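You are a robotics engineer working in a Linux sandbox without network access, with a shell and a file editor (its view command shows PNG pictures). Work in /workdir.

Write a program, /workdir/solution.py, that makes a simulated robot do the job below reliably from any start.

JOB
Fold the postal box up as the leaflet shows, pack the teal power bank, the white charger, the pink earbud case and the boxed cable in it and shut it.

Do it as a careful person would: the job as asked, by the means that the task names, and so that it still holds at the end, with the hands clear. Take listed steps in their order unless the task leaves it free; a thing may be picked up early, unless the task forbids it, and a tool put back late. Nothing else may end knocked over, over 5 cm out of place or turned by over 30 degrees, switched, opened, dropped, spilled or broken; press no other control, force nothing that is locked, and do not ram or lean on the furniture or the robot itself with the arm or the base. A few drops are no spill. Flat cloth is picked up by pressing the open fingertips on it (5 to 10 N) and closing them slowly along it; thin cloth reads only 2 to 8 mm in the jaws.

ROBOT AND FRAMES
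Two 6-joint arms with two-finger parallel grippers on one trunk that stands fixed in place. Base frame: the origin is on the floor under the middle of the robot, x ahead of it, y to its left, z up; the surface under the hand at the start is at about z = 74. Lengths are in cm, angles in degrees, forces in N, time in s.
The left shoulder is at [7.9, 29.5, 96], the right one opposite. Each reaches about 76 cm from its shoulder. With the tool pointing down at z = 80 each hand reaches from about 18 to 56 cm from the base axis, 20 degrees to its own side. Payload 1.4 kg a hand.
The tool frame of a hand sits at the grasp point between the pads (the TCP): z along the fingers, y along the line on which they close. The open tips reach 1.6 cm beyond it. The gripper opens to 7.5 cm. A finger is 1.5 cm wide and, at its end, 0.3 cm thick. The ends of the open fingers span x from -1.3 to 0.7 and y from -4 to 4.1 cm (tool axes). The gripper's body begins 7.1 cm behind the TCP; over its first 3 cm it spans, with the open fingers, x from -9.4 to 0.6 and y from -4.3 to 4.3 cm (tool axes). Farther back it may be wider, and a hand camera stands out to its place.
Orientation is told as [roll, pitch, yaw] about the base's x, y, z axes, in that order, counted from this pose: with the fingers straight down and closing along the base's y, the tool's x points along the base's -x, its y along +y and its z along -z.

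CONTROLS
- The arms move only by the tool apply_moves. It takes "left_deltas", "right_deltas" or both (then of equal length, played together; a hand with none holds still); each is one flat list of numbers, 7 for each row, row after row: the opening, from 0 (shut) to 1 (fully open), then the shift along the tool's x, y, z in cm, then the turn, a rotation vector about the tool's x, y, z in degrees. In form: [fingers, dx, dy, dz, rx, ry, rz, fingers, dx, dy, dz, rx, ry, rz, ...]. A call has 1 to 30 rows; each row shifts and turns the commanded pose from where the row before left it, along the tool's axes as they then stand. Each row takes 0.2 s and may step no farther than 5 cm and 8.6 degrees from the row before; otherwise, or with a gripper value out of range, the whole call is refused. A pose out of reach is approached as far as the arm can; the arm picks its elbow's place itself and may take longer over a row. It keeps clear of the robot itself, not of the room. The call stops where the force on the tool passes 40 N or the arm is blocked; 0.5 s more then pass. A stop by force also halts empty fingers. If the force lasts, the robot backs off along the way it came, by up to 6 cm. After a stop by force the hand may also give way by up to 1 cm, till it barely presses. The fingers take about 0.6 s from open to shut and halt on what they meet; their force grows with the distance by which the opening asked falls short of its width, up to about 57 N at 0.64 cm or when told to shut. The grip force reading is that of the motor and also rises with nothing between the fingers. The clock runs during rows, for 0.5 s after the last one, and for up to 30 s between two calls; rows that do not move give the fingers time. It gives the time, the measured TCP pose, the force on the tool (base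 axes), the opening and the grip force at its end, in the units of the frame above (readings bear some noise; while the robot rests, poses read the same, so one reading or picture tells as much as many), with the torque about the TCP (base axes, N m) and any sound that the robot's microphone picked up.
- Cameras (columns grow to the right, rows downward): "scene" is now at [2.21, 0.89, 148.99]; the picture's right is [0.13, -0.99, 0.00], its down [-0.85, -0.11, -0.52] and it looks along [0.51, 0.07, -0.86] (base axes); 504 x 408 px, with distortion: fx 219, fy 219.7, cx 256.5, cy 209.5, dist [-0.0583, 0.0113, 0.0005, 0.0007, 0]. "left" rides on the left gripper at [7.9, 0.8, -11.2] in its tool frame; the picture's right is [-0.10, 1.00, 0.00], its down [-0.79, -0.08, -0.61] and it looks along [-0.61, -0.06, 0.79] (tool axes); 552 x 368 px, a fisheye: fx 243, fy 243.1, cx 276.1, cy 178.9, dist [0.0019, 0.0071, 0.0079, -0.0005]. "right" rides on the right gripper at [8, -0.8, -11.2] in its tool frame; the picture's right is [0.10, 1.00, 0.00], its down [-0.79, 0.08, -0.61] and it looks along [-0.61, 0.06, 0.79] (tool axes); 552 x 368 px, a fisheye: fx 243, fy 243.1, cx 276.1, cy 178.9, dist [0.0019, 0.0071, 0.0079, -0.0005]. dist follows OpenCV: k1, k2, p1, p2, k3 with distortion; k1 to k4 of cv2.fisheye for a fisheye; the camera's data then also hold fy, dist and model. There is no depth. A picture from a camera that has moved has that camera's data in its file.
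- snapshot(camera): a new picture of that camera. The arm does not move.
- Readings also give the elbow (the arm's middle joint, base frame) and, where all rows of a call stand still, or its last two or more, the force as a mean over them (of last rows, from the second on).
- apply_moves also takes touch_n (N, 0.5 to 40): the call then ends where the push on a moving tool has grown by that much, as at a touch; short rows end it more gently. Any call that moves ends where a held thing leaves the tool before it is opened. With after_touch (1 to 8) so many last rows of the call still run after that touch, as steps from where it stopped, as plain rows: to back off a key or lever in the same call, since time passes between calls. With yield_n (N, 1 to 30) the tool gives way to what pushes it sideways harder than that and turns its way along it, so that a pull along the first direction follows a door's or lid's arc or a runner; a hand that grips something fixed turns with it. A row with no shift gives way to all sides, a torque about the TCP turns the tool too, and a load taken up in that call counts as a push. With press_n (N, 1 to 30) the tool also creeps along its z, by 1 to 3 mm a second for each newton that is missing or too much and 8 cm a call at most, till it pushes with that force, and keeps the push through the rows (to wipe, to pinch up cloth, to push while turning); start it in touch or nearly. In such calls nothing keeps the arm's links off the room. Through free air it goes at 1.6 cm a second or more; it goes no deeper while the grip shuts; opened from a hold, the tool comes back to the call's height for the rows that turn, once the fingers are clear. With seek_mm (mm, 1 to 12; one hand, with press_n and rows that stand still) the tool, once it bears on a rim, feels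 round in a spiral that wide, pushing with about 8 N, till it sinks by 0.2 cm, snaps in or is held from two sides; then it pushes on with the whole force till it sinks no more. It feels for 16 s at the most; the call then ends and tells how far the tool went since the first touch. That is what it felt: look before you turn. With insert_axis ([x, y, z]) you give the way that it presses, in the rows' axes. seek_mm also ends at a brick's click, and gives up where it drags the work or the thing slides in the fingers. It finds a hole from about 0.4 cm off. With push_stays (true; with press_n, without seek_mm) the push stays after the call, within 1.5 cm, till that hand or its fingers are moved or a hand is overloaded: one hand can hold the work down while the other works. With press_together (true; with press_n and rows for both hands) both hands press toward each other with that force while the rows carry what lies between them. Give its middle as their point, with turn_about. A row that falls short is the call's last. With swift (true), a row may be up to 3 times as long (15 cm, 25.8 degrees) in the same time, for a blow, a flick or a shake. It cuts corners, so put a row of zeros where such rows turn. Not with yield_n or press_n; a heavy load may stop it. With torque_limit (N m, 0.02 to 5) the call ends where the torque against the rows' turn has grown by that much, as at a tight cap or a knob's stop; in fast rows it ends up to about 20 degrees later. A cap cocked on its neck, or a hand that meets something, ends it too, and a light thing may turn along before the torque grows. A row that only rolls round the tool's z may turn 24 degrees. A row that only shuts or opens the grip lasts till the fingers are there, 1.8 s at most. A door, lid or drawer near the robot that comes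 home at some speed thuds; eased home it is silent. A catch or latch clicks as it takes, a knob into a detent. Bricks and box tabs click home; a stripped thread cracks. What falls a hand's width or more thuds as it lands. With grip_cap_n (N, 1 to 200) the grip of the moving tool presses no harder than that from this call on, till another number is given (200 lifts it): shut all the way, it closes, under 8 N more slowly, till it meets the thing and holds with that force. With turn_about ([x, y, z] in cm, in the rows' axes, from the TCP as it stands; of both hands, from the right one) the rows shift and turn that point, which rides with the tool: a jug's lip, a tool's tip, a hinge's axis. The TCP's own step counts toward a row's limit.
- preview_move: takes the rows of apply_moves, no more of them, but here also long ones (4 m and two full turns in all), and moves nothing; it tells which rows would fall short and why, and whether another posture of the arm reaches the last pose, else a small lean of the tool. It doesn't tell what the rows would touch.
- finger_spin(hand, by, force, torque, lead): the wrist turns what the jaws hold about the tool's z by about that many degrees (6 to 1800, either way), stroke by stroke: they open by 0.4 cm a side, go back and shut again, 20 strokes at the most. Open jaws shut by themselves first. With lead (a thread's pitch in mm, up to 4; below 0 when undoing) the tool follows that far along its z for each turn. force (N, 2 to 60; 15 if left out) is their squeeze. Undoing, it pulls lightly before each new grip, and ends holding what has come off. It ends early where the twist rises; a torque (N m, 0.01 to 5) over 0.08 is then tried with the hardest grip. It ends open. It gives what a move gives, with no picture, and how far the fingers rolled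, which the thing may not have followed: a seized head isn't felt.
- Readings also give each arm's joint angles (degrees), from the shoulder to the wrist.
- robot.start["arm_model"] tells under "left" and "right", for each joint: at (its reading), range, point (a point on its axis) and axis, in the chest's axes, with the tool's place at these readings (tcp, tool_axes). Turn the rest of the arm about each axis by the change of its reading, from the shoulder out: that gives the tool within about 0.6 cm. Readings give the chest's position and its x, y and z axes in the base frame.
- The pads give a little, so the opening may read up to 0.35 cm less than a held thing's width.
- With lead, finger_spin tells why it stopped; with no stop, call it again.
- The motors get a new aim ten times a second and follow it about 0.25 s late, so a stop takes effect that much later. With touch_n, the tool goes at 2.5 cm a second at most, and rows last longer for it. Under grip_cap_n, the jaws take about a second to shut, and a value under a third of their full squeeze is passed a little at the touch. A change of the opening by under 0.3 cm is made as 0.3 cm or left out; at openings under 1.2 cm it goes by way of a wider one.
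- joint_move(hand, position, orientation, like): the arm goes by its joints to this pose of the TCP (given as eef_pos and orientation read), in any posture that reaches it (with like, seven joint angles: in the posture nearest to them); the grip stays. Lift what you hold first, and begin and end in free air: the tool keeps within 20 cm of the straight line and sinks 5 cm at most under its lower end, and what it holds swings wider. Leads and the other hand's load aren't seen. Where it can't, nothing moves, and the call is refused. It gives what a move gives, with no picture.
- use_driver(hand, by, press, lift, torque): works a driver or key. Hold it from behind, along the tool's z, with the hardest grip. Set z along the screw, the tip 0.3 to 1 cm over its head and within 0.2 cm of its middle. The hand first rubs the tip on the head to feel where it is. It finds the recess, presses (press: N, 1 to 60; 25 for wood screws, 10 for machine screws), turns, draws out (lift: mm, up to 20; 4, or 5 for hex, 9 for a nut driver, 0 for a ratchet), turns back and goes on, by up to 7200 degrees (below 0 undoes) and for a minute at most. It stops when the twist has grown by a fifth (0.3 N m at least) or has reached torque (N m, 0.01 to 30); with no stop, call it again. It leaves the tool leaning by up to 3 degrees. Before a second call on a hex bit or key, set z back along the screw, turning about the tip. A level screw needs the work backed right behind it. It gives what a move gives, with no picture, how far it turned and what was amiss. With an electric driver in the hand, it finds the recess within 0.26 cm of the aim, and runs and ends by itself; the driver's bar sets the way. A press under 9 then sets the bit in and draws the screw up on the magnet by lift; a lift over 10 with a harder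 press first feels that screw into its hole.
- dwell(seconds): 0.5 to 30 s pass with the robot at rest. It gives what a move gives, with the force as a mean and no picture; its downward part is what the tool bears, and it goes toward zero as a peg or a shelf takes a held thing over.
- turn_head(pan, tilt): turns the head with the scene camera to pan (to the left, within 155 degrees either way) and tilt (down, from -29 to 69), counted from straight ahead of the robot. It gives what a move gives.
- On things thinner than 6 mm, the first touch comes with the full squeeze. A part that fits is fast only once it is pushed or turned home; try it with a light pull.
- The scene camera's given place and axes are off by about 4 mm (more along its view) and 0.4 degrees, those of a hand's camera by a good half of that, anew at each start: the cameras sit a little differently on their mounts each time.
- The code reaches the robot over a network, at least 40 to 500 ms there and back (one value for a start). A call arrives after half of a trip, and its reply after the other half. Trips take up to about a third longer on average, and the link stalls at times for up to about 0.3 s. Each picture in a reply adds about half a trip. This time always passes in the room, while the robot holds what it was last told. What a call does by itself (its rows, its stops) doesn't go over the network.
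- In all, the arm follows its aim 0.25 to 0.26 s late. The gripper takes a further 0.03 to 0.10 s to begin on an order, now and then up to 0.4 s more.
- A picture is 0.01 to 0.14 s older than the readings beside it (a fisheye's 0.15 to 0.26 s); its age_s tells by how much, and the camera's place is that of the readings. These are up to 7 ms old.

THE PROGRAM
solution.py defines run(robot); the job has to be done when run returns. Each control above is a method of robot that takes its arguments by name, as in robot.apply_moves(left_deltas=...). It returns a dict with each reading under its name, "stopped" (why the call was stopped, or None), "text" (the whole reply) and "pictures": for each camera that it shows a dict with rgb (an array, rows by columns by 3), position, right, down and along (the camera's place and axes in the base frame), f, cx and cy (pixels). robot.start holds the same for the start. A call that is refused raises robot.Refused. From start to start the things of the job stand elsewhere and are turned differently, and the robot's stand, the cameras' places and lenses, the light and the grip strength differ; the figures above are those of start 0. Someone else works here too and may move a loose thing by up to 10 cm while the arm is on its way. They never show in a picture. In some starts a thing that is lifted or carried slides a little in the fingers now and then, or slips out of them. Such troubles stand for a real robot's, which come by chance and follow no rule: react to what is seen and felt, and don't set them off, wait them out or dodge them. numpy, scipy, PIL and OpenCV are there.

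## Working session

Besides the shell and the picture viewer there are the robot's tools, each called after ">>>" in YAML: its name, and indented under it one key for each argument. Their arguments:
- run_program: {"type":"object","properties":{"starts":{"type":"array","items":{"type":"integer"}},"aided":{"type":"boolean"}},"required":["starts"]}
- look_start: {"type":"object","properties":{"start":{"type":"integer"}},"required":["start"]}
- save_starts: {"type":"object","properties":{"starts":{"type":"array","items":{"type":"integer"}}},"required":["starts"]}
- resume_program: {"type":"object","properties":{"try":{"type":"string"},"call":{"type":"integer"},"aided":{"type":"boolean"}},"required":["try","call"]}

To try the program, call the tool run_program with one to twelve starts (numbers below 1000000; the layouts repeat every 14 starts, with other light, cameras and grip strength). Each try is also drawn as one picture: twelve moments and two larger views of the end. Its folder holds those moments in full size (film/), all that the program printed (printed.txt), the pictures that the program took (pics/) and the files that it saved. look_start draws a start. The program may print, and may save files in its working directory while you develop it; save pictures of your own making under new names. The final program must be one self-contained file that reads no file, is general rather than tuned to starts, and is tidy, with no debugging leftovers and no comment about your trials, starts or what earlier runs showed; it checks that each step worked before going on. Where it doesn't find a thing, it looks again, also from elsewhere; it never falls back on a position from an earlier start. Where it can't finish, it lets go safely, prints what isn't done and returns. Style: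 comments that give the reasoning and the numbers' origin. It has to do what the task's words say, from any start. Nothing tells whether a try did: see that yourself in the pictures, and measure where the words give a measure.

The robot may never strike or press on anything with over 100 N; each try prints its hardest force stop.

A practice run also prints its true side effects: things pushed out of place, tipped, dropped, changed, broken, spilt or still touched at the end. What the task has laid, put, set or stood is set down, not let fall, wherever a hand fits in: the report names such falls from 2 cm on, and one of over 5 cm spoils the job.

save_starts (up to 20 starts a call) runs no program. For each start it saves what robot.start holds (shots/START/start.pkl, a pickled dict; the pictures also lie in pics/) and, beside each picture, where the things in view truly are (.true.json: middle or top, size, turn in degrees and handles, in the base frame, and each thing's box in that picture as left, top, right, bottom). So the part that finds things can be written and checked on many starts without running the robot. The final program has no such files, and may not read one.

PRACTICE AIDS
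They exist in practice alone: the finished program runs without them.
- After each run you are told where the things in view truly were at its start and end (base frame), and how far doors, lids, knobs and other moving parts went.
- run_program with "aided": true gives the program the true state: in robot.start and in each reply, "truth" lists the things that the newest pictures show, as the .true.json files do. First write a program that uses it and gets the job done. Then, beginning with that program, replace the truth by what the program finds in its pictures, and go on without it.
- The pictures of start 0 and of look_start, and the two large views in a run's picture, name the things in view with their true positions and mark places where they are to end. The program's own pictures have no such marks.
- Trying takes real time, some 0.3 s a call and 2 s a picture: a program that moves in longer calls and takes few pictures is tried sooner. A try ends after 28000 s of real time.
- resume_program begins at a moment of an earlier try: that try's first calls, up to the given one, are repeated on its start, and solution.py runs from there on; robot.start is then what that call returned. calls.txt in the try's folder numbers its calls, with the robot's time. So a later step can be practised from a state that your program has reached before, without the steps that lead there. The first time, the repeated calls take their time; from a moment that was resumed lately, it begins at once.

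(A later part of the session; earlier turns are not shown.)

```bash
cd /workdir && cat src/a_geom.py src/c_move.py
```

```text
import re

import cv2
import numpy as np
from scipy import ndimage
from scipy.spatial import distance
from scipy.spatial.transform import Rotation

# ---------------------------------------------------------------- geometry

X, Y, Z = np.eye(3)
TABLE = 74.0            # height of the work surface, as the task gives it
TIP = 1.6               # the fingertips reach this far beyond the TCP
SPAN = 7.5              # full opening of the gripper
DOWN = np.diag([-1., 1., -1.])      # tool axes at orientation [0, 0, 0]
SHOULDER = {'left': np.array([6., 30., 96.]), 'right': np.array([6., -30., 96.])}


def sin(deg):
    return np.sin(np.radians(deg))


def cos(deg):
    return np.cos(np.radians(deg))


def unit(v):
    return v / np.maximum(np.linalg.norm(v, axis=-1, keepdims=True), 1e-9)


def turn(vector):
    """Rotation matrix of a rotation vector given in degrees."""
    return Rotation.from_rotvec(vector, degrees=True).as_matrix()


def turn_of(matrix):
    return Rotation.from_matrix(matrix).as_rotvec(degrees=True)


def wrist(hand, p, R):
    """The wrist's centre, from the first joint's axis (lengths from arm_model)."""
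    return p - 16.63 * R[:, 2] - 4.4 * R[:, 0] - SHOULDER[hand]


def joints(hand, p, R):
    """Joint angles for a tool pose, the reach that the arm has left (cm), and each joint's
    line as a point and an axis."""
    side = 1 if hand == 'right' else -1
    w, z = wrist(hand, p, R), R[:, 2]
    out = unit(w * [1, 1, 0])
    across = np.cross(Z, out)
    pitch = np.degrees(np.arctan2(z @ out, z[2])) % 360
    sway = np.degrees(np.arcsin(np.clip(z @ across, -1, 1)))
    x, h = w @ out - 2 - 7.38 * sin(pitch), w[2] - 7.38 * cos(pitch)
    upper, fore, far = 26.4, 25.22, np.hypot(x, h)
    bend = np.degrees(np.arccos(np.clip((far**2 - upper**2 - fore**2) / (2 * upper * fore), -1, 1)))
    lift = np.degrees(np.arctan2(x, h) - np.arctan2(fore * sin(bend), upper + fore * cos(bend)))
    front = cos(pitch) * out - sin(pitch) * Z
    roll = np.degrees(np.arctan2(front @ R[:, 1], front @ R[:, 0]))
    angles = [side * np.degrees(np.arctan2(w[1], w[0])), lift, bend + 13.75,
              pitch - lift - bend - 13.75, 90 - side * sway, -side * roll]
    points = [0 * Z, 2 * out, (2 + upper * sin(lift)) * out + upper * cos(lift) * Z, (2 + x) * out + h * Z, w, w]
    return np.array(angles), upper + fore - far, (SHOULDER[hand] + points, np.array([Z, across, across, across, front, z]))


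def pushing(hand, p, R, point, force):
    """The pose to ask for so that the soft arm stays at (p, R) while its `point` exerts `force`."""
    points, axes = joints(hand, p, R)[2]
    torques = np.sum(axes * np.cross(point - points, force), axis=1) / 100
    # degrees per N m, from the lag of the readings behind the command under load
    spins = axes * (torques * [0.16, 0.14, 0.17, 1.9, 1.9, 1.9])[:, None]
    return p + np.radians(np.cross(spins, p - points).sum(axis=0)), turn(spins.sum(axis=0)) @ R


def ease(hand, p, R):
    """Degrees between a pose and the nearest joint limit; negative if out of reach."""
    q, spare, _ = joints(hand, p, R)
    if spare <= 0:
        return 5 * spare
    return min(np.min(q - [-148, -88, 14, -88, 2, -118]), np.min([173, 118, 175, 88, 178, 118] - q))


# Points on the outside of a shut hand, in its own frame: the wedge of the fingers, the
# corners of the gripper's body and the camera.
HAND = np.array([(x, s * (0.3 + 0.22 * d), TIP - d) for d in (1.5, 3, 4.5, 6.5) for x in (0.7, -0.8 - d) for s in (1, -1)]
                + [(x, y, -7.1) for x in (0.6, -9.4) for y in (4.3, -4.3)] + [(10, 0, -9.5), (7, 0, -9)])

# Balls that stand for an arm where the robot keeps the two apart, fitted to preview_move's
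# answers: link (0 forearm, 1 wrist, 2 hand), centre in that link's axes, radius.
BALLS = np.array([(0, -2.8, 5.6, 2, 1.9), (0, -8, 0, 4, 3.5), (0, 1.7, 0, -1.1, 4.7), (1, -5.4, 0, -3.1, 3.2),
                  (1, 0.4, 0, 6.7, 3.4), (1, -1.9, 0, -0.4, 3.6), (2, -4.7, 0, -15.1, 3.3), (2, -8, 0, -9.6, 2.6),
                  (2, -6.7, 5.3, -9, 1.2), (2, -6.7, -5.3, -9, 1.2), (2, -2.6, 0, -6.3, 2.8), (2, 0, 0, 0.5, 1.3),
                  (2, 8.5, 0, -12, 2), (2, 3.9, 0, -12, 1.2)])


def balls(hand, p, R):
    points, axes = joints(hand, p, R)[2]
    links = [(points[k], np.c_[a, axes[1], np.cross(a, axes[1])])
             for k in (3, 4) for a in [unit(points[k] - points[k - 1])]] + [(p, R)]
    return np.array([links[int(b[0])][0] + links[int(b[0])][1] @ b[1:4] for b in BALLS])


def gap(one, other):
    """Room (cm) between two arms, each given by its balls; `other` may hold many poses."""
    return np.min(np.linalg.norm(one[:, None] - other[..., None, :, :], axis=-1) - BALLS[:, 4] - BALLS[:, 4:])



# ---------------------------------------------------------------- the arms

class Trouble(Exception):
    """A step that could not be done."""


class Arms:
    """Moves the hands to true poses. The readings come from the motors and are some degrees
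    off, so each hand carries a correction that its camera keeps up to date."""

    def __init__(self, robot):
        self.robot, self.reply = robot, dict(robot.start)
        self.aimed = {hand: self.read(hand) for hand in SHOULDER}
        self.opening = {hand: min(self.get(hand, 'gripper_width'), SPAN) for hand in SHOULDER}
        self.skew = {hand: np.zeros(3) for hand in SHOULDER}     # in the arm's upright plane
        self.slip = {hand: np.zeros(3) for hand in SHOULDER}
        self.mounts = {hand: [] for hand in SHOULDER}
        self.clicks, self.adrift = 0, set()

    def get(self, hand, reading):
        return np.array(self.reply[f'{hand}_{reading}'], float)

    def read(self, hand):
        angles = self.get(hand, 'orientation')
        return self.get(hand, 'eef_pos'), Rotation.from_euler('xyz', angles, degrees=True).as_matrix() @ DOWN

    @staticmethod
    def plane(hand, p, R):
        w = wrist(hand, p, R)
        return turn(Z * np.degrees(np.arctan2(w[1], w[0])))

    def true(self, hand, pose=None):
        p, R = pose or self.read(hand)
        return p + self.slip[hand], turn(self.plane(hand, p, R) @ self.skew[hand]) @ R

    def goal(self, hand):
        """The true pose that the hand was last sent to."""
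        return self.true(hand, self.aimed[hand])

    def asked(self, hand, p, R):
        """What the motors must read for the hand to be truly at a pose."""
        return p - self.slip[hand], turn(-self.plane(hand, p, R) @ self.skew[hand]) @ R

    def ease(self, hand, p, R, *_):
        return ease(hand, *self.asked(hand, p, R))

    def tip(self, hand):
        p, R = self.true(hand)
        return p + TIP * R[:, 2]

    def view(self, hand):
        self.reply.update(self.robot.dwell(seconds=0.5))    # the picture is older than its pose
        picture = self.robot.snapshot(camera=hand)['pictures'][hand]
        tool = self.read(hand)
        view = View(picture, tool, self.get(hand, 'gripper_width'),
                    self.plane(hand, *tool) @ self.skew[hand], self.slip[hand])
        mount = view.find_mount() if view.opening > SPAN - 0.2 else None
        if mount is not None:
            self.mounts[hand].append(mount)
        if self.mounts[hand]:
            view.mount = np.median(self.mounts[hand], axis=0)
        return view

    def learn(self, hand, view):
        self.skew[hand], self.slip[hand] = self.plane(hand, *view.tool).T @ view.skew, view.slip.copy()

    def move(self, paths, step=4.5, angle=8.3, still=0, holding=False, **options):
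        """Play lists of (position, axes, opening) waypoints, one list a hand. Gives None,
        or why the move ended early. Unless the hand is `holding` something, the robot's
        notice that a thing has left the jaws is no reason to end: flaps do that."""
        rows, legs_of_rows = {hand: [] for hand in paths}, []
        for k in range(max(map(len, paths.values()))):
            legs, count = {}, 1
            for hand, path in paths.items():
                p, R, opening = path[min(k, len(path) - 1)]
                # the gripper ignores or rounds up changes under 0.3 cm
                if opening is not None and (abs(opening - self.opening[hand]) > 0.305 or opening == 0):
                    self.opening[hand] = float(np.clip(opening, 0, SPAN))
                p, R = self.asked(hand, p, R)
                legs[hand] = p - self.aimed[hand][0], turn_of(self.aimed[hand][1].T @ R)
                count = max(count, int(np.ceil(np.linalg.norm(legs[hand][0]) / step - 1e-6)),
                            int(np.ceil(np.linalg.norm(legs[hand][1]) / angle - 1e-6)))
            legs_of_rows += [k] * count
            for hand, (shift, spin) in legs.items():
                for _ in range(count):
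                    p, R = self.aimed[hand]
                    rows[hand].append([self.opening[hand] / SPAN, *(R.T @ shift / count), *(spin / count)])
                    self.aimed[hand] = p + shift / count, R @ turn(spin / count)
        for hand in paths:
            rows[hand] += [[self.opening[hand] / SPAN, 0, 0, 0, 0, 0, 0]] * still
        for first in range(0, len(rows[hand]), 30):
            deltas = {hand + '_deltas': [float(x) for row in rows[hand][first:first + 30] for x in row] for hand in rows}
            self.reply.update(self.robot.apply_moves(**deltas, **options))
            self.clicks += sum(line.count('click') for line in self.reply['text'].split('\n') if 'heard' in line)
            short = [line for line in self.reply['text'].split('\n') if 'out of reach' in line]
            why = self.reply['stopped'] or (short[0] if short else None)
            if why:
                # the robot now counts its rows from where the hands have got to
                for hand in paths:
                    self.aimed[hand] = self.read(hand)
                self.adrift.update(paths)
                if 'left the tool' in why and not holding:
                    row = re.search(r'row (\d+)', why)
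                    k = legs_of_rows[min(first + int(row[1]) - 1, len(legs_of_rows) - 1) if row else -1]
                    return self.move({hand: path[min(k, len(path) - 1):] for hand, path in paths.items()},
                                     step, angle, still, True, **options)
                stopnote(why)  #D
                return why
        return None

    def settle(self, hand, p, R, opening, lag=0., **options):
        """Go to a pose in free air, asking for as much more as the soft joints fall short by.
        Gives that extra, which also suits poses near by."""
        for _ in range(3):
            stopped = self.move({hand: [(p + lag, R, opening)]}, step=1.5, **options)
            miss = p - self.true(hand)[0]
            if stopped or np.linalg.norm(miss) < 0.2:
                break
            lag = lag + 0.8 * np.clip(miss, -1, 1)
        return lag

    def shift(self, hand, by, opening=None, **options):
        p, R = self.goal(hand)
        return self.move({hand: [(p + by, R, opening)]}, **options)

    def raised(self, hand, p, R, clear):
        """The pose lifted till both fingertips are `clear` cm over the table; where the arm
        can't do that, the hand tilts its wrist toward the shoulder."""
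        tip = p + TIP * R[:, 2]
        for tilt in range(0, 61, 4):
            S = turn(-tilt * self.plane(hand, p, R)[:, 1]) @ R
            q = tip - TIP * S[:, 2] + max(0., TABLE + clear + SPAN / 2 * abs(S[2, 1]) - tip[2]) * Z
            if self.ease(hand, q, S) > 4:
                return q, S
        return q + TIP * (S[:, 2] - R[:, 2]), R

    def route(self, hand, p, R, opening, clear):
        """Waypoints to a pose that keep the fingertips `clear` cm over the table on the way."""
        ends = [self.raised(hand, *pose, clear) for pose in (self.goal(hand), (p, R))]
        path = [(*ends[0], None)]
        rolls = [joints(hand, *pose)[0][5] for pose in ends]
        if abs(rolls[0] - rolls[1]) > 100:
            # the shortest turn might run into the last joint's stop
            middle = (ends[0][0] + ends[1][0]) / 2
            spin = np.mean(rolls) * (-1 if hand == 'right' else 1)
            path.append((*self.raised(hand, middle, self.plane(hand, middle, DOWN) @ turn(Z * spin) @ DOWN, clear), opening))
        return path + [(*ends[1], opening), (p, R, opening)]

    def travel(self, hand, p, R, opening, clear=9.):
        if hand in self.adrift:
            # After a stop under load the robot's aim differs from the reading by up to 1 cm.
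            # A joint move, in free air, names the aim outright.
            self.move({hand: [(*self.raised(hand, *self.goal(hand), clear), None)]})
            self.adrift.discard(hand)
            position, axes = self.aimed[hand] = self.read(hand)
            try:
                self.reply.update(self.robot.joint_move(
                    hand=hand, position=position.tolist(),
                    orientation=Rotation.from_matrix(axes @ DOWN).as_euler('xyz', degrees=True).tolist()))
            except self.robot.Refused:
                pass
        return self.move({hand: self.route(hand, p, R, opening, clear)})
```

```bash
cd /workdir && cat src/d_crease.py src/k_job.py
```

```text
# ---------------------------------------------------------------- creasing
# Card springs back by about half, so a flap that has to stand upright is first folded nearly
# flat. One hand does that: its inner finger holds the card down behind the crease, its outer
# finger takes the flap's edge, and the hand rolls inward while the jaws close.

NOTCH = 0.31            # the smallest change of the opening that the gripper makes


def springs_back_to(peak):
    """Where a crease comes to rest after a bend to `peak` degrees (measured on this card)."""
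    return max(0., 0.64 * (peak - 17))


def straddle(out, side, roll, lean=0.):
    """Tool axes with the jaws across a crease whose flap points along `out`: rolled inward
    about the crease by `roll`, leaning along it by `lean`; `side` picks the outer finger."""
    y = side * out
    return turn(np.cross(out, Z) * roll) @ turn(out * lean) @ np.c_[np.cross(Z, y), y, -Z]


def corner(radius, angle, inset, roll):
    """A point of the flap's outer face from the inner fingertip: along the jaws, and up the fingers."""
    x = radius * cos(angle) + CARD / 2 * sin(angle) + inset
    z = radius * sin(angle) - CARD / 2 * (1 + cos(angle))
    return x * cos(roll) + z * sin(roll), z * cos(roll) - x * sin(roll)


class Foothold:
    """A hand whose inner fingertip is pressed on one spot of the card and stays there, while
    the hand rolls, spins and closes about it."""

    def __init__(self, arms, hand, blank, spot, out, side, opening, roll=0., lean=0.):
        self.arms, self.hand, self.blank, self.side = arms, hand, blank, side
        self.spot, self.out, self.opening, self.roll, self.lean = np.array([*spot[:2], CARD]), out, opening, roll, lean
        self.depth, self.push, self.borne = 0., 0., 1.      # borne: the inner finger's share of the push

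    def pose(self, lift=0., push=0.):
        R = self.blank.axes() @ straddle(self.out, self.side, self.roll, self.lean)
        # a rolled finger stands on its back edge, 0.3 cm behind the pad
        heel = self.blank.world(self.spot - 0.28 * self.out + lift * Z)
        p = heel - R @ [0, -self.side * (self.opening / 2 + 0.28), TIP] + 0.75 * abs(sin(self.lean)) * Z
        load = heel + R[:, 1] * self.side * self.opening * (1 - self.borne)
        return (*pushing(self.hand, p, R, load, -Z * push), self.opening)

    def felt(self):
        return self.arms.get(self.hand, 'ft_force')[2]

    def bear(self, push):
        """Go to the present pose, pushing down with `push`. Gives the squeeze."""
        # the arm yields upward by 1 cm for about 45 N
        self.depth += np.clip((self.push - self.felt()) / 45, -0.3, 0.3) if self.push else 0.
        self.push = push
        stopped = self.arms.move({self.hand: [self.pose(-self.depth, push)]})
        note(self)  #D
        if stopped:
            raise Trouble('the hand was stopped')
        return self.squeeze()

    def squeeze(self):
        """The outer pad's force. The jaws give 1 cm for 62 N, and on a rolled hand half of
        what the inner finger bears along them helps to close them."""
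        give = self.arms.get(self.hand, 'gripper_width') - self.arms.opening[self.hand]
        grip = self.arms.get(self.hand, 'grip_force')
        return (grip if grip > 1 else min(62 * give, 0.)) + self.felt() * sin(max(self.roll, 0)) / 2

    def land(self, push, over):
        self.arms.travel(self.hand, *self.arms.raised(self.hand, *self.pose()[:2], over), self.opening, over)
        self.arms.move({self.hand: [self.pose(1.)]}, step=1.5)
        self.arms.move({self.hand: [self.pose(), self.pose(0, 0.7 * push)]}, step=0.3)
        self.push = push
        for _ in range(7):
            if abs(self.felt() - push) < 3:
                break
            self.bear(push)
        NOTE[1:] = [f'z{self.depth:.1f}']  #D

    def level(self):
        """Roll till both fingertips bear, as the torque about the TCP tells."""
        stride, last = 1.2, 0
        for _ in range(7):
            push, twist = (self.blank.axes().T @ self.arms.get(self.hand, k) for k in ('ft_force', 'ft_torque'))
            share = 0.5 - (100 * twist @ np.cross(self.out, Z) - TIP * push @ self.out) / (max(push[2], 5) * self.opening)
            if 0.25 < share < 0.8:
                break
            way = 1 if share < 0.5 else -1
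            stride /= 2 if way == -last or 0.1 < share < 0.9 else 1
            self.roll, last = self.roll + way * stride, way
            self.depth += np.radians(way * stride) * self.opening / 2
            self.bear(self.push)
            NOTE[-1] = f'({self.roll:.1f})'  #D

    def most_roll(self):
        """How far the wrist can roll here, with some degrees to spare."""
        now, best = self.roll, 20
        for self.roll in range(22, 58, 2):
            if min(self.arms.ease(self.hand, *self.pose(0.3, push)) for push in (0, 24)) < 3:
                break
            best = self.roll
        self.roll = now
        return best

    def rise(self, over):
        self.arms.move({self.hand: [self.pose(0.3), (*self.arms.raised(self.hand, *self.pose()[:2], over), None)]}, step=2.5)

    def leave(self, path, over):
        """Let go by way of `path`, open the jaws, and roll back while rising."""
        self.roll = min(self.roll, self.most_roll() - 6)
        # the jaws answer sooner than the arm: opened under load they would dig into the table
        path = path + [self.pose(0.2 - self.depth)]
        self.opening = SPAN
        path += [self.pose(0.3 + sin(max(self.roll, 0)) / 2)]
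        self.roll = min(self.roll, 5.)
        self.arms.move({self.hand: path + [(*self.arms.raised(self.hand, *self.pose()[:2], over), SPAN)]}, step=2.5)


def lift_flap(foot, length, angle, inset):
    """Raise a flap by its edge, to about upright at best. Gives its angle and the inset.

    Up to about 40 degrees from the pad the edge sticks to it, so it is carried by rolling;
    beyond that it slides up the pad as the jaws close, with next to no grip force."""
    most, reach = foot.most_roll(), corner(length, angle, 0, 0)[0]
    # A closing step that makes the inner finger skid shakes the edge down a little. While the
    # edge is at the very tip, the stroke must get by on one hard squeeze.
    low = length * sin(angle) < 0.7
    foot.bear(7)
    foot.opening = min(foot.opening - NOTCH, reach + inset - 0.05)
    foot.bear(7)
    squeeze = foot.bear(17 if low else 24)
    for _ in range(4 if angle < 36 else 0):
        if squeeze > (9 if low else 3.5):
            break
        foot.opening -= NOTCH
        squeeze = foot.bear(foot.push)
    if angle < 36:
        inset = foot.arms.get(foot.hand, 'gripper_width') - reach
    on_pad, foot.borne, angles = corner(length, angle, inset, foot.roll)[1], 1., np.arange(0., 100.)
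    slack = 0.
    while angle < (84 if foot.roll < 20 else 78) and foot.opening > 3:
        # far rolled, friction in the jaws hides the squeeze: go by how the span has shrunk
        closing = squeeze < (7 if low else 4.5) if foot.roll < 20 or low else slack > 0.12
        if closing and low or foot.roll >= most:
            break
        if closing:
            foot.opening -= NOTCH
            foot.roll = min(most, foot.roll + (2.5 if angle - foot.roll < 45 and foot.roll > 1 else 0))
        else:
            foot.roll = min(most, foot.roll + (6 if squeeze > 10 else 3.5))
        squeeze, width = foot.bear(24), foot.arms.get(foot.hand, 'gripper_width')
        if closing and squeeze < 4.5 and angle - foot.roll > 33:
            angle = max(angle, angles[corner(length, angles, inset, foot.roll)[0] > width].max(initial=0))
            on_pad = corner(length, angle, inset, foot.roll)[1]
        else:
            height = on_pad * cos(foot.roll) + width * sin(foot.roll) + 0.2
            angle = max(angle, np.degrees(np.arcsin(min(height / length, 0.997))))
            if closing or foot.roll < 20:
                inset = min(inset, (width - corner(length, angle, 0, foot.roll)[0]) / cos(foot.roll))
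        slack = width - corner(length, angle, inset, foot.roll)[0]
        NOTE[-1] += f'~{angle:.0f};'  #D
    return angle, inset


def fold_over(foot, length, angle, inset, peak):
    """Push a raised flap over: first the outer pad bears on its edge, then the fingertip on its
    face, at about 0.6 of its length. Gives the angle reached and the way back."""
    most, back = min(foot.most_roll(), 42), []
    for aim in np.arange(angle + 1, peak + 1):
        x, z = corner(0.62 * length, max(aim, 115), inset, 0)
        roll = min(most, np.degrees(np.arctan2(z, x)), max(foot.roll, aim - 68), foot.roll + 8)
        if aim - roll < 90:
            width = corner(length, aim, inset, roll)[0]
        elif aim > 160:
            width = np.hypot(x, z)
        else:
            width = (inset * sin(aim) + CARD / 2 * (1 + cos(aim))) / sin(aim - roll)
        if aim - roll > 90 and corner(length, aim, inset, roll)[0] < 0.6:
            break       # the edge would meet the inner finger
        if width < foot.opening - NOTCH or abs(roll - foot.roll) > 6 and aim > 120 or aim + 1 > peak:
            foot.roll, foot.opening = roll, width if width < foot.opening - NOTCH else foot.opening
            foot.borne = np.interp(aim, [110, 175], [1, 0.5])
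            if foot.bear(22) > 22:
                break
            angle = aim
            back.insert(0, (aim, foot.pose(-foot.depth, 10), foot.roll))
            NOTE[-1] += f'~{angle:.0f};'  #D
    back = [step for step in back if step[0] > 110][1::2]
    if back:
        foot.roll, foot.opening = back[-1][2], back[-1][1][2]
    return angle, [step[1] for step in back]


# The side walls: the point of the crease where the hand works, and which finger is the outer
# one. Their creases go no further than about 138 degrees.
SIDES = {'near side': ((-9.15, -4), 1), 'far side': ((9.15, -4), -1)}
WALL, SIDE_PEAK = 4.85, 142

# Flaps that are pinched by their faces and twisted: where the fingertips go, and the way the
# fingers point at no lean. Then the grips: whether the fingers' widening side faces away from
# the crease (1) or toward it (-1), the leans toward the crease, and the bend at which the
# inner finger is caught between the flap and its neighbour.
TWISTS = {'tuck': ((0, -31.7), (1, 0), [(side, range(50, 131, 20), 100) for side in (1, -1)])}
for _end, _s in (('near', -1), ('far', 1)):
    for _which, _v in (('front', 1), ('back', -1)):
        TWISTS[f'{_end} {_which} ear'] = ((_s * 12.05, _v * 12.6), (-_s, 0), [(1, (-20, -10, 0, 10), 153), (-1, (0, 10, 20), 148)])
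    TWISTS[_end + ' wing'] = ((_s * 11.5, -26.2), (0, 1), [(1, (0, 10, 20, 30, 40), 151), (-1, (30, 40), 118)])

# ---------------------------------------------------------------- the job

class Job:
    def __init__(self, robot):
        self.robot, self.arms, self.blank = robot, Arms(robot), None
        self.edge, self.tray = None, None

    def survey(self):
        """With the hands out of the way, find the blank, the table's edge and the tray."""
        self.park('left', 'right')
        view = View(self.robot.snapshot(camera='scene')['pictures']['scene'])
        blank, _ = search(view, Blank(43, -13, 0), 16, range(-30, 31, 3))
        self.blank, share = fit(view, blank, reaches=(5, 3, 3))
        seen('scene', view, self.blank, share)  #D
        self.edge, self.tray = table_edge(view, self.blank), tray_outline(view)
        self.hover('far side', inward=8)
        self.look('right', first=True)

    def spot(self, x, y, yaw):
        """The place nearest to a wanted one where the box's floor is on the table and the
        card keeps 3 cm from the tray."""
        blank = Blank(max(x, self.edge + 7), y, yaw, self.blank.bent)
        while distance.cdist(np.vstack([rim[0] for rim in blank.rims()])[:, :2], self.tray).min() < 3:
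            blank.y -= 0.5
        return blank.x, blank.y

    def look(self, hand, loose=None, first=False):
        """Place the blank afresh, as the hand's own camera sees it."""
        view = self.arms.view(hand)
        if first:
            blank, share = fit(view, self.blank, loose, 0.6, 0.5, 4., (28, 20, 14, 9, 5, 3, 3))
        else:
            near, _ = search(view, self.blank, 4, (-4, 0, 4))
            if 'postal box' in TRUTH: near = Blank(*TRUTH['postal box']['centre'][:2], TRUTH['postal box']['yaw'] % 360 - 180, self.blank.bent)  #D
            blank, share = fit(view, near, loose, reaches=(20, 14, 9, 5, 3, 3))
        seen(hand, view, blank, share, loose)  #D
        self.blank = blank
        self.arms.learn(hand, view)
        return share

    def stroke(self, name, hand='right'):
        """Bend one flap further, with one hand."""
        out, (crease, side), length, peak = np.array([*PANELS[name][2], 0.]), SIDES[name], WALL, SIDE_PEAK
        angle = start = max(self.blank.bent[name], 0.)
        height, reach = length * sin(start), corner(length, start, 0, 0)[0]
        # close to the crease the span from the inner finger to the edge hardly changes
        inset = 1.0 if height < 0.7 else min(7.0 - reach, length + 0.9)
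        opening = min(SPAN, inset + reach + 0.6 + start / 60)
        roll = -np.degrees(CARD / opening) if start < 50 else 2.
        foot = Foothold(self.arms, hand, self.blank, [*crease, 0] - out * inset, out, side, opening, roll)
        foot.borne, back = 0.5 if start < 50 else 1., []
        NOTE[:] = [f'{name} from {start:.1f} d{inset:.1f}']; DEV['flap'] = name  #D
        try:
            foot.land(17, height + 1.5)
            if start < 25:
                foot.level()
            if start < 50:
                angle, inset = lift_flap(foot, length, start, inset)
            if angle - foot.roll > 44 and foot.roll < 20:
                angle, back = fold_over(foot, length, angle, inset, peak)
        except Trouble:
            pass        # the next look tells what came of it
        foot.leave(back, length + 1)
        self.blank.bent[name] = max(start, springs_back_to(angle))
        log(*NOTE, f'peak {angle:.0f}')  #D

    def hover(self, name, inward=6.):
        """Bring the right hand over the card inside of a flap, from where the flap's edge
        stands out against the table."""
        out, (crease, side) = np.array([*PANELS[name][2], 0.]), SIDES[name]
        R = self.blank.axes() @ straddle(out, side, 0)
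        spot = self.blank.world(np.array([*crease, 2]) - out * inward)
        self.arms.travel('right', *self.arms.raised('right', spot, R, 7), SPAN, clear=7)

    def inspect(self, name, spread=8., inward=6.):
        self.hover(name, inward)
        cheat(self)  #D
        return self.look('right', {name: spread})

    def drag(self, x, y, hand='right'):
        """Slide the blank: the fingertips hold on card better than card does on the table."""
        by = np.array([x - self.blank.x, y - self.blank.y, 0])
        foot = Foothold(self.arms, hand, self.blank, (-2, -4), X, -1, 3.)
        foot.borne = 0.5
        NOTE[:] = ['drag']; DEV['flap'] = 'floor'  #D
        foot.land(10, 7)
        foot.blank = self.blank = Blank(x, y, self.blank.yaw, self.blank.bent)
        p, R, opening = foot.pose(-foot.depth, 10)
        self.arms.move({hand: [(p + unit(by), R, opening)]}, step=1.5)
        # the soft arm trails by some 2 cm
        self.arms.shift(hand, 1.3 * (foot.pose()[0] - self.arms.true(hand)[0]) * [1, 1, 0], step=1.)
        self.arms.move({hand: [(p, R, opening)]})
        foot.rise(7)
        log(*NOTE, by.round(1))  #D

    def place(self, x, y, yaw, lift=0.3, meanwhile=None, wall='near side'):
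        """Move and turn the blank by a raised side wall."""
        angle, (crease, side), out = self.blank.bent[wall], SIDES[wall], np.array([*PANELS[wall][2], 0.])
        # where the hand can't lean as far as the wall, the jaws bend it upright
        roll = max(angle - 90, -8 if wall == 'far side' else -20)

        def grip(blank, rise, opening):
            R = blank.axes() @ straddle(out, side, roll)
            return blank.world([crease[0], -2, rise] + 3.6 * (out * cos(angle) + Z * sin(angle))), R, opening

        start, self.blank = self.blank, Blank(x, y, yaw, self.blank.bent)
        self.arms.travel('right', *grip(start, 3.5, 3.5), clear=6.5)
        self.arms.move({'right': [grip(start, 0, 3.5)]}, step=1.5)
        self.arms.move({'right': [grip(start, 0, 0)]}, still=3)
        self.arms.move({'right': [grip(start, lift, 0), grip(self.blank, lift, 0)]}, step=1.5, angle=3)
        if meanwhile:
            meanwhile()
        self.arms.move({'right': [grip(self.blank, 0, 0)]}, step=1.5)
        self.arms.move({'right': [grip(self.blank, 0, 3.5)]}, still=2)
        self.arms.move({'right': [grip(self.blank, 4.5, 3.5)]}, step=2.5)

    def hold(self, hand, spot, roll, push=20):
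        """Press the card on the table with shut fingers that lean toward the lid by `roll`."""
        NOTE[:] = ['hold']; DEV['flap'] = 'floor'  #D
        foot = Foothold(self.arms, hand, self.blank, spot, Y, 1, 0., roll)
        foot.land(push, 7)
        return foot

    def crease(self, name, enough):
        """Bend a side wall stroke by stroke till it stays at `enough` degrees."""
        self.inspect(name, spread=0.1)
        stage(self, name)  #D
        for n in range(12):
            if self.blank.bent[name] >= enough:
                return
            x, y = self.spot(39, -15, self.blank.yaw)
            if np.hypot(x - self.blank.x, y - self.blank.y) > (2.5 if self.blank.bent[name] < 35 else 5):
                self.drag(x, y)
                self.inspect(name, spread=0.1)
            before = self.blank.bent[name]  #D
            self.stroke(name)
            self.inspect(name, spread=0.1)
            log(f'      -> {self.blank.bent[name]:.0f}'); brief(f'{self.blank.bent[name]:.0f}')  #D
            if n > 7 or before > 70 and self.blank.bent[name] > 70: break  #D
        if self.blank.bent[name] < 70:
            raise Trouble(f'the {name} does not stay bent')

    def sweep_near_side(self):
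        """The right hand sets the near side down on the left fingertips and then holds the
        floor, while the left hand swings that side up and over."""
        def at(angle, radius=3.4, rise=0.):
            # from this slant the fingers pass behind the ear, with their widening edge along the crease
            R = self.blank.axes() @ turn(Z * 38) @ straddle(Y, 1, -50)
            tip = self.blank.world([-9.15 - radius * cos(angle), 0.5 + 1.2 * (radius - 3.4), radius * sin(angle) + rise])
            return tip - TIP * R[:, 2], R, 0

        def slip_under():
            self.arms.travel('left', *at(0, 7, 6), clear=7)
            lag = self.arms.settle('left', *at(0, 6.3, 2))
            p, R, _ = at(0, 3.2, 1.2)
            self.arms.move({'left': [(p + lag, R, 0)]}, step=1)
            state(self, 'under')  #D

        self.arms.travel('left', *self.finger('left', self.blank, [-5, 9, 9], -25, SPAN))
        self.look('left', first=True)
        self.arms.shift('left', 18 * Y)
        self.place(*self.spot(42.5, -14, 0), 0, 4.5, slip_under, 'far side')
        foot = self.hold('right', (-0.5, -0.5), 30)
        state(self, 'held')  #D
        self.arms.move({'left': [at(a) for a in range(30, 91, 15)]}, step=0.8)
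        state(self, 'up')  #D
        self.arms.move({'left': [at(a, 3.7) for a in (105, 120, 132, 140)]}, step=0.8, still=4)
        state(self, 'over')  #D
        self.arms.move({'left': [at(a) for a in (120, 95, 70, 55)] + [at(45, 8)]}, step=1.2)
        foot.rise(7)
        self.arms.shift('left', 15 * Y + 5 * Z + 5 * X)
        self.blank.bent['near side'] = 75.

    def park(self, *hands):
        for hand in hands:
            self.arms.travel(hand, np.array([30., 1.1 * SHOULDER[hand][1], 93.]), DOWN, SPAN)

    def twist(self, name, steady=None, hold=None, clear=7.):
        """Pinch a flap by its faces and turn it about its crease, as far as the wrist goes.
        `steady` names other creases' angles to keep meanwhile; `hold` steadies the blank."""
        point, along, grips = TWISTS[name]
        start, out, along = self.blank.bent[name], np.array([*PANELS[name][2], 0.]), np.array([*along, 0.])

        def grip(angle, wide, lean, others=steady, back=0., opening=0.):
            F, t = Blank(self.blank.x, self.blank.y, self.blank.yaw, {**self.blank.bent, **(others or {}), name: angle}).frames()[name]
            z, x = cos(lean) * along - sin(lean) * out, -wide * (cos(lean) * out + sin(lean) * along)
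            return F @ ([*point, CARD / 2] - (TIP + back) * z) + t, F @ np.c_[x, np.cross(z, x), z], opening

        def range_of(wide, lean, peak):
            angles = np.linspace(start, peak, 14)
            room = np.minimum.accumulate([self.arms.ease('right', *grip(start, wide, lean, back=4))]
                                         + [self.arms.ease('right', *grip(a, wide, lean)) for a in angles])[1:]
            return max(zip(angles + np.minimum(room, 15) / 3 - 1000 * (room < 5), angles)) + (wide, lean)

        score, peak, *way = max(range_of(wide, lean, peak) for wide, leans, peak in grips for lean in leans)
        log(name, f'{start:.0f} to {peak:.0f}', way, round(score - peak))  #D
        if DEV.get('dry'): return round(peak), way, round(score - peak)  #D
        if score < start + 20:
            raise Trouble(f'the {name} is out of reach')
        wide = 3.5 if 'ear' in name else 5.5
        self.arms.travel('right', *grip(start, *way, None, 4, wide), clear=clear)
        foot = hold and hold()
        lag = self.arms.settle('right', *grip(start, *way, None, 3, wide))
        p, R, _ = grip(start, *way, None)
        self.arms.move({'right': [(p + lag, R, wide)]}, step=1.5)
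        self.arms.move({'right': [(p + lag, R, 0)]}, still=3)
        self.arms.move({'right': [grip(a, *way) for a in np.arange(peak, start, -8)[::-1]]}, still=3)
        cheat(self); log('  peak', tell(name, PANELS[name][0]), self.arms.get('right', 'ft_force').round())  #D
        rest = self.blank.bent[name] = max(start, springs_back_to(peak))
        self.arms.move({'right': [grip(a, *way) for a in np.arange(rest, peak, 8)[::-1]]})
        self.arms.move({'right': [grip(rest, *way, None, 0, 3.5)]}, still=2)
        self.arms.move({'right': [grip(rest, *way, None, 5, 3.5)]}, step=2.5)
        if foot:
            foot.rise(7)
```

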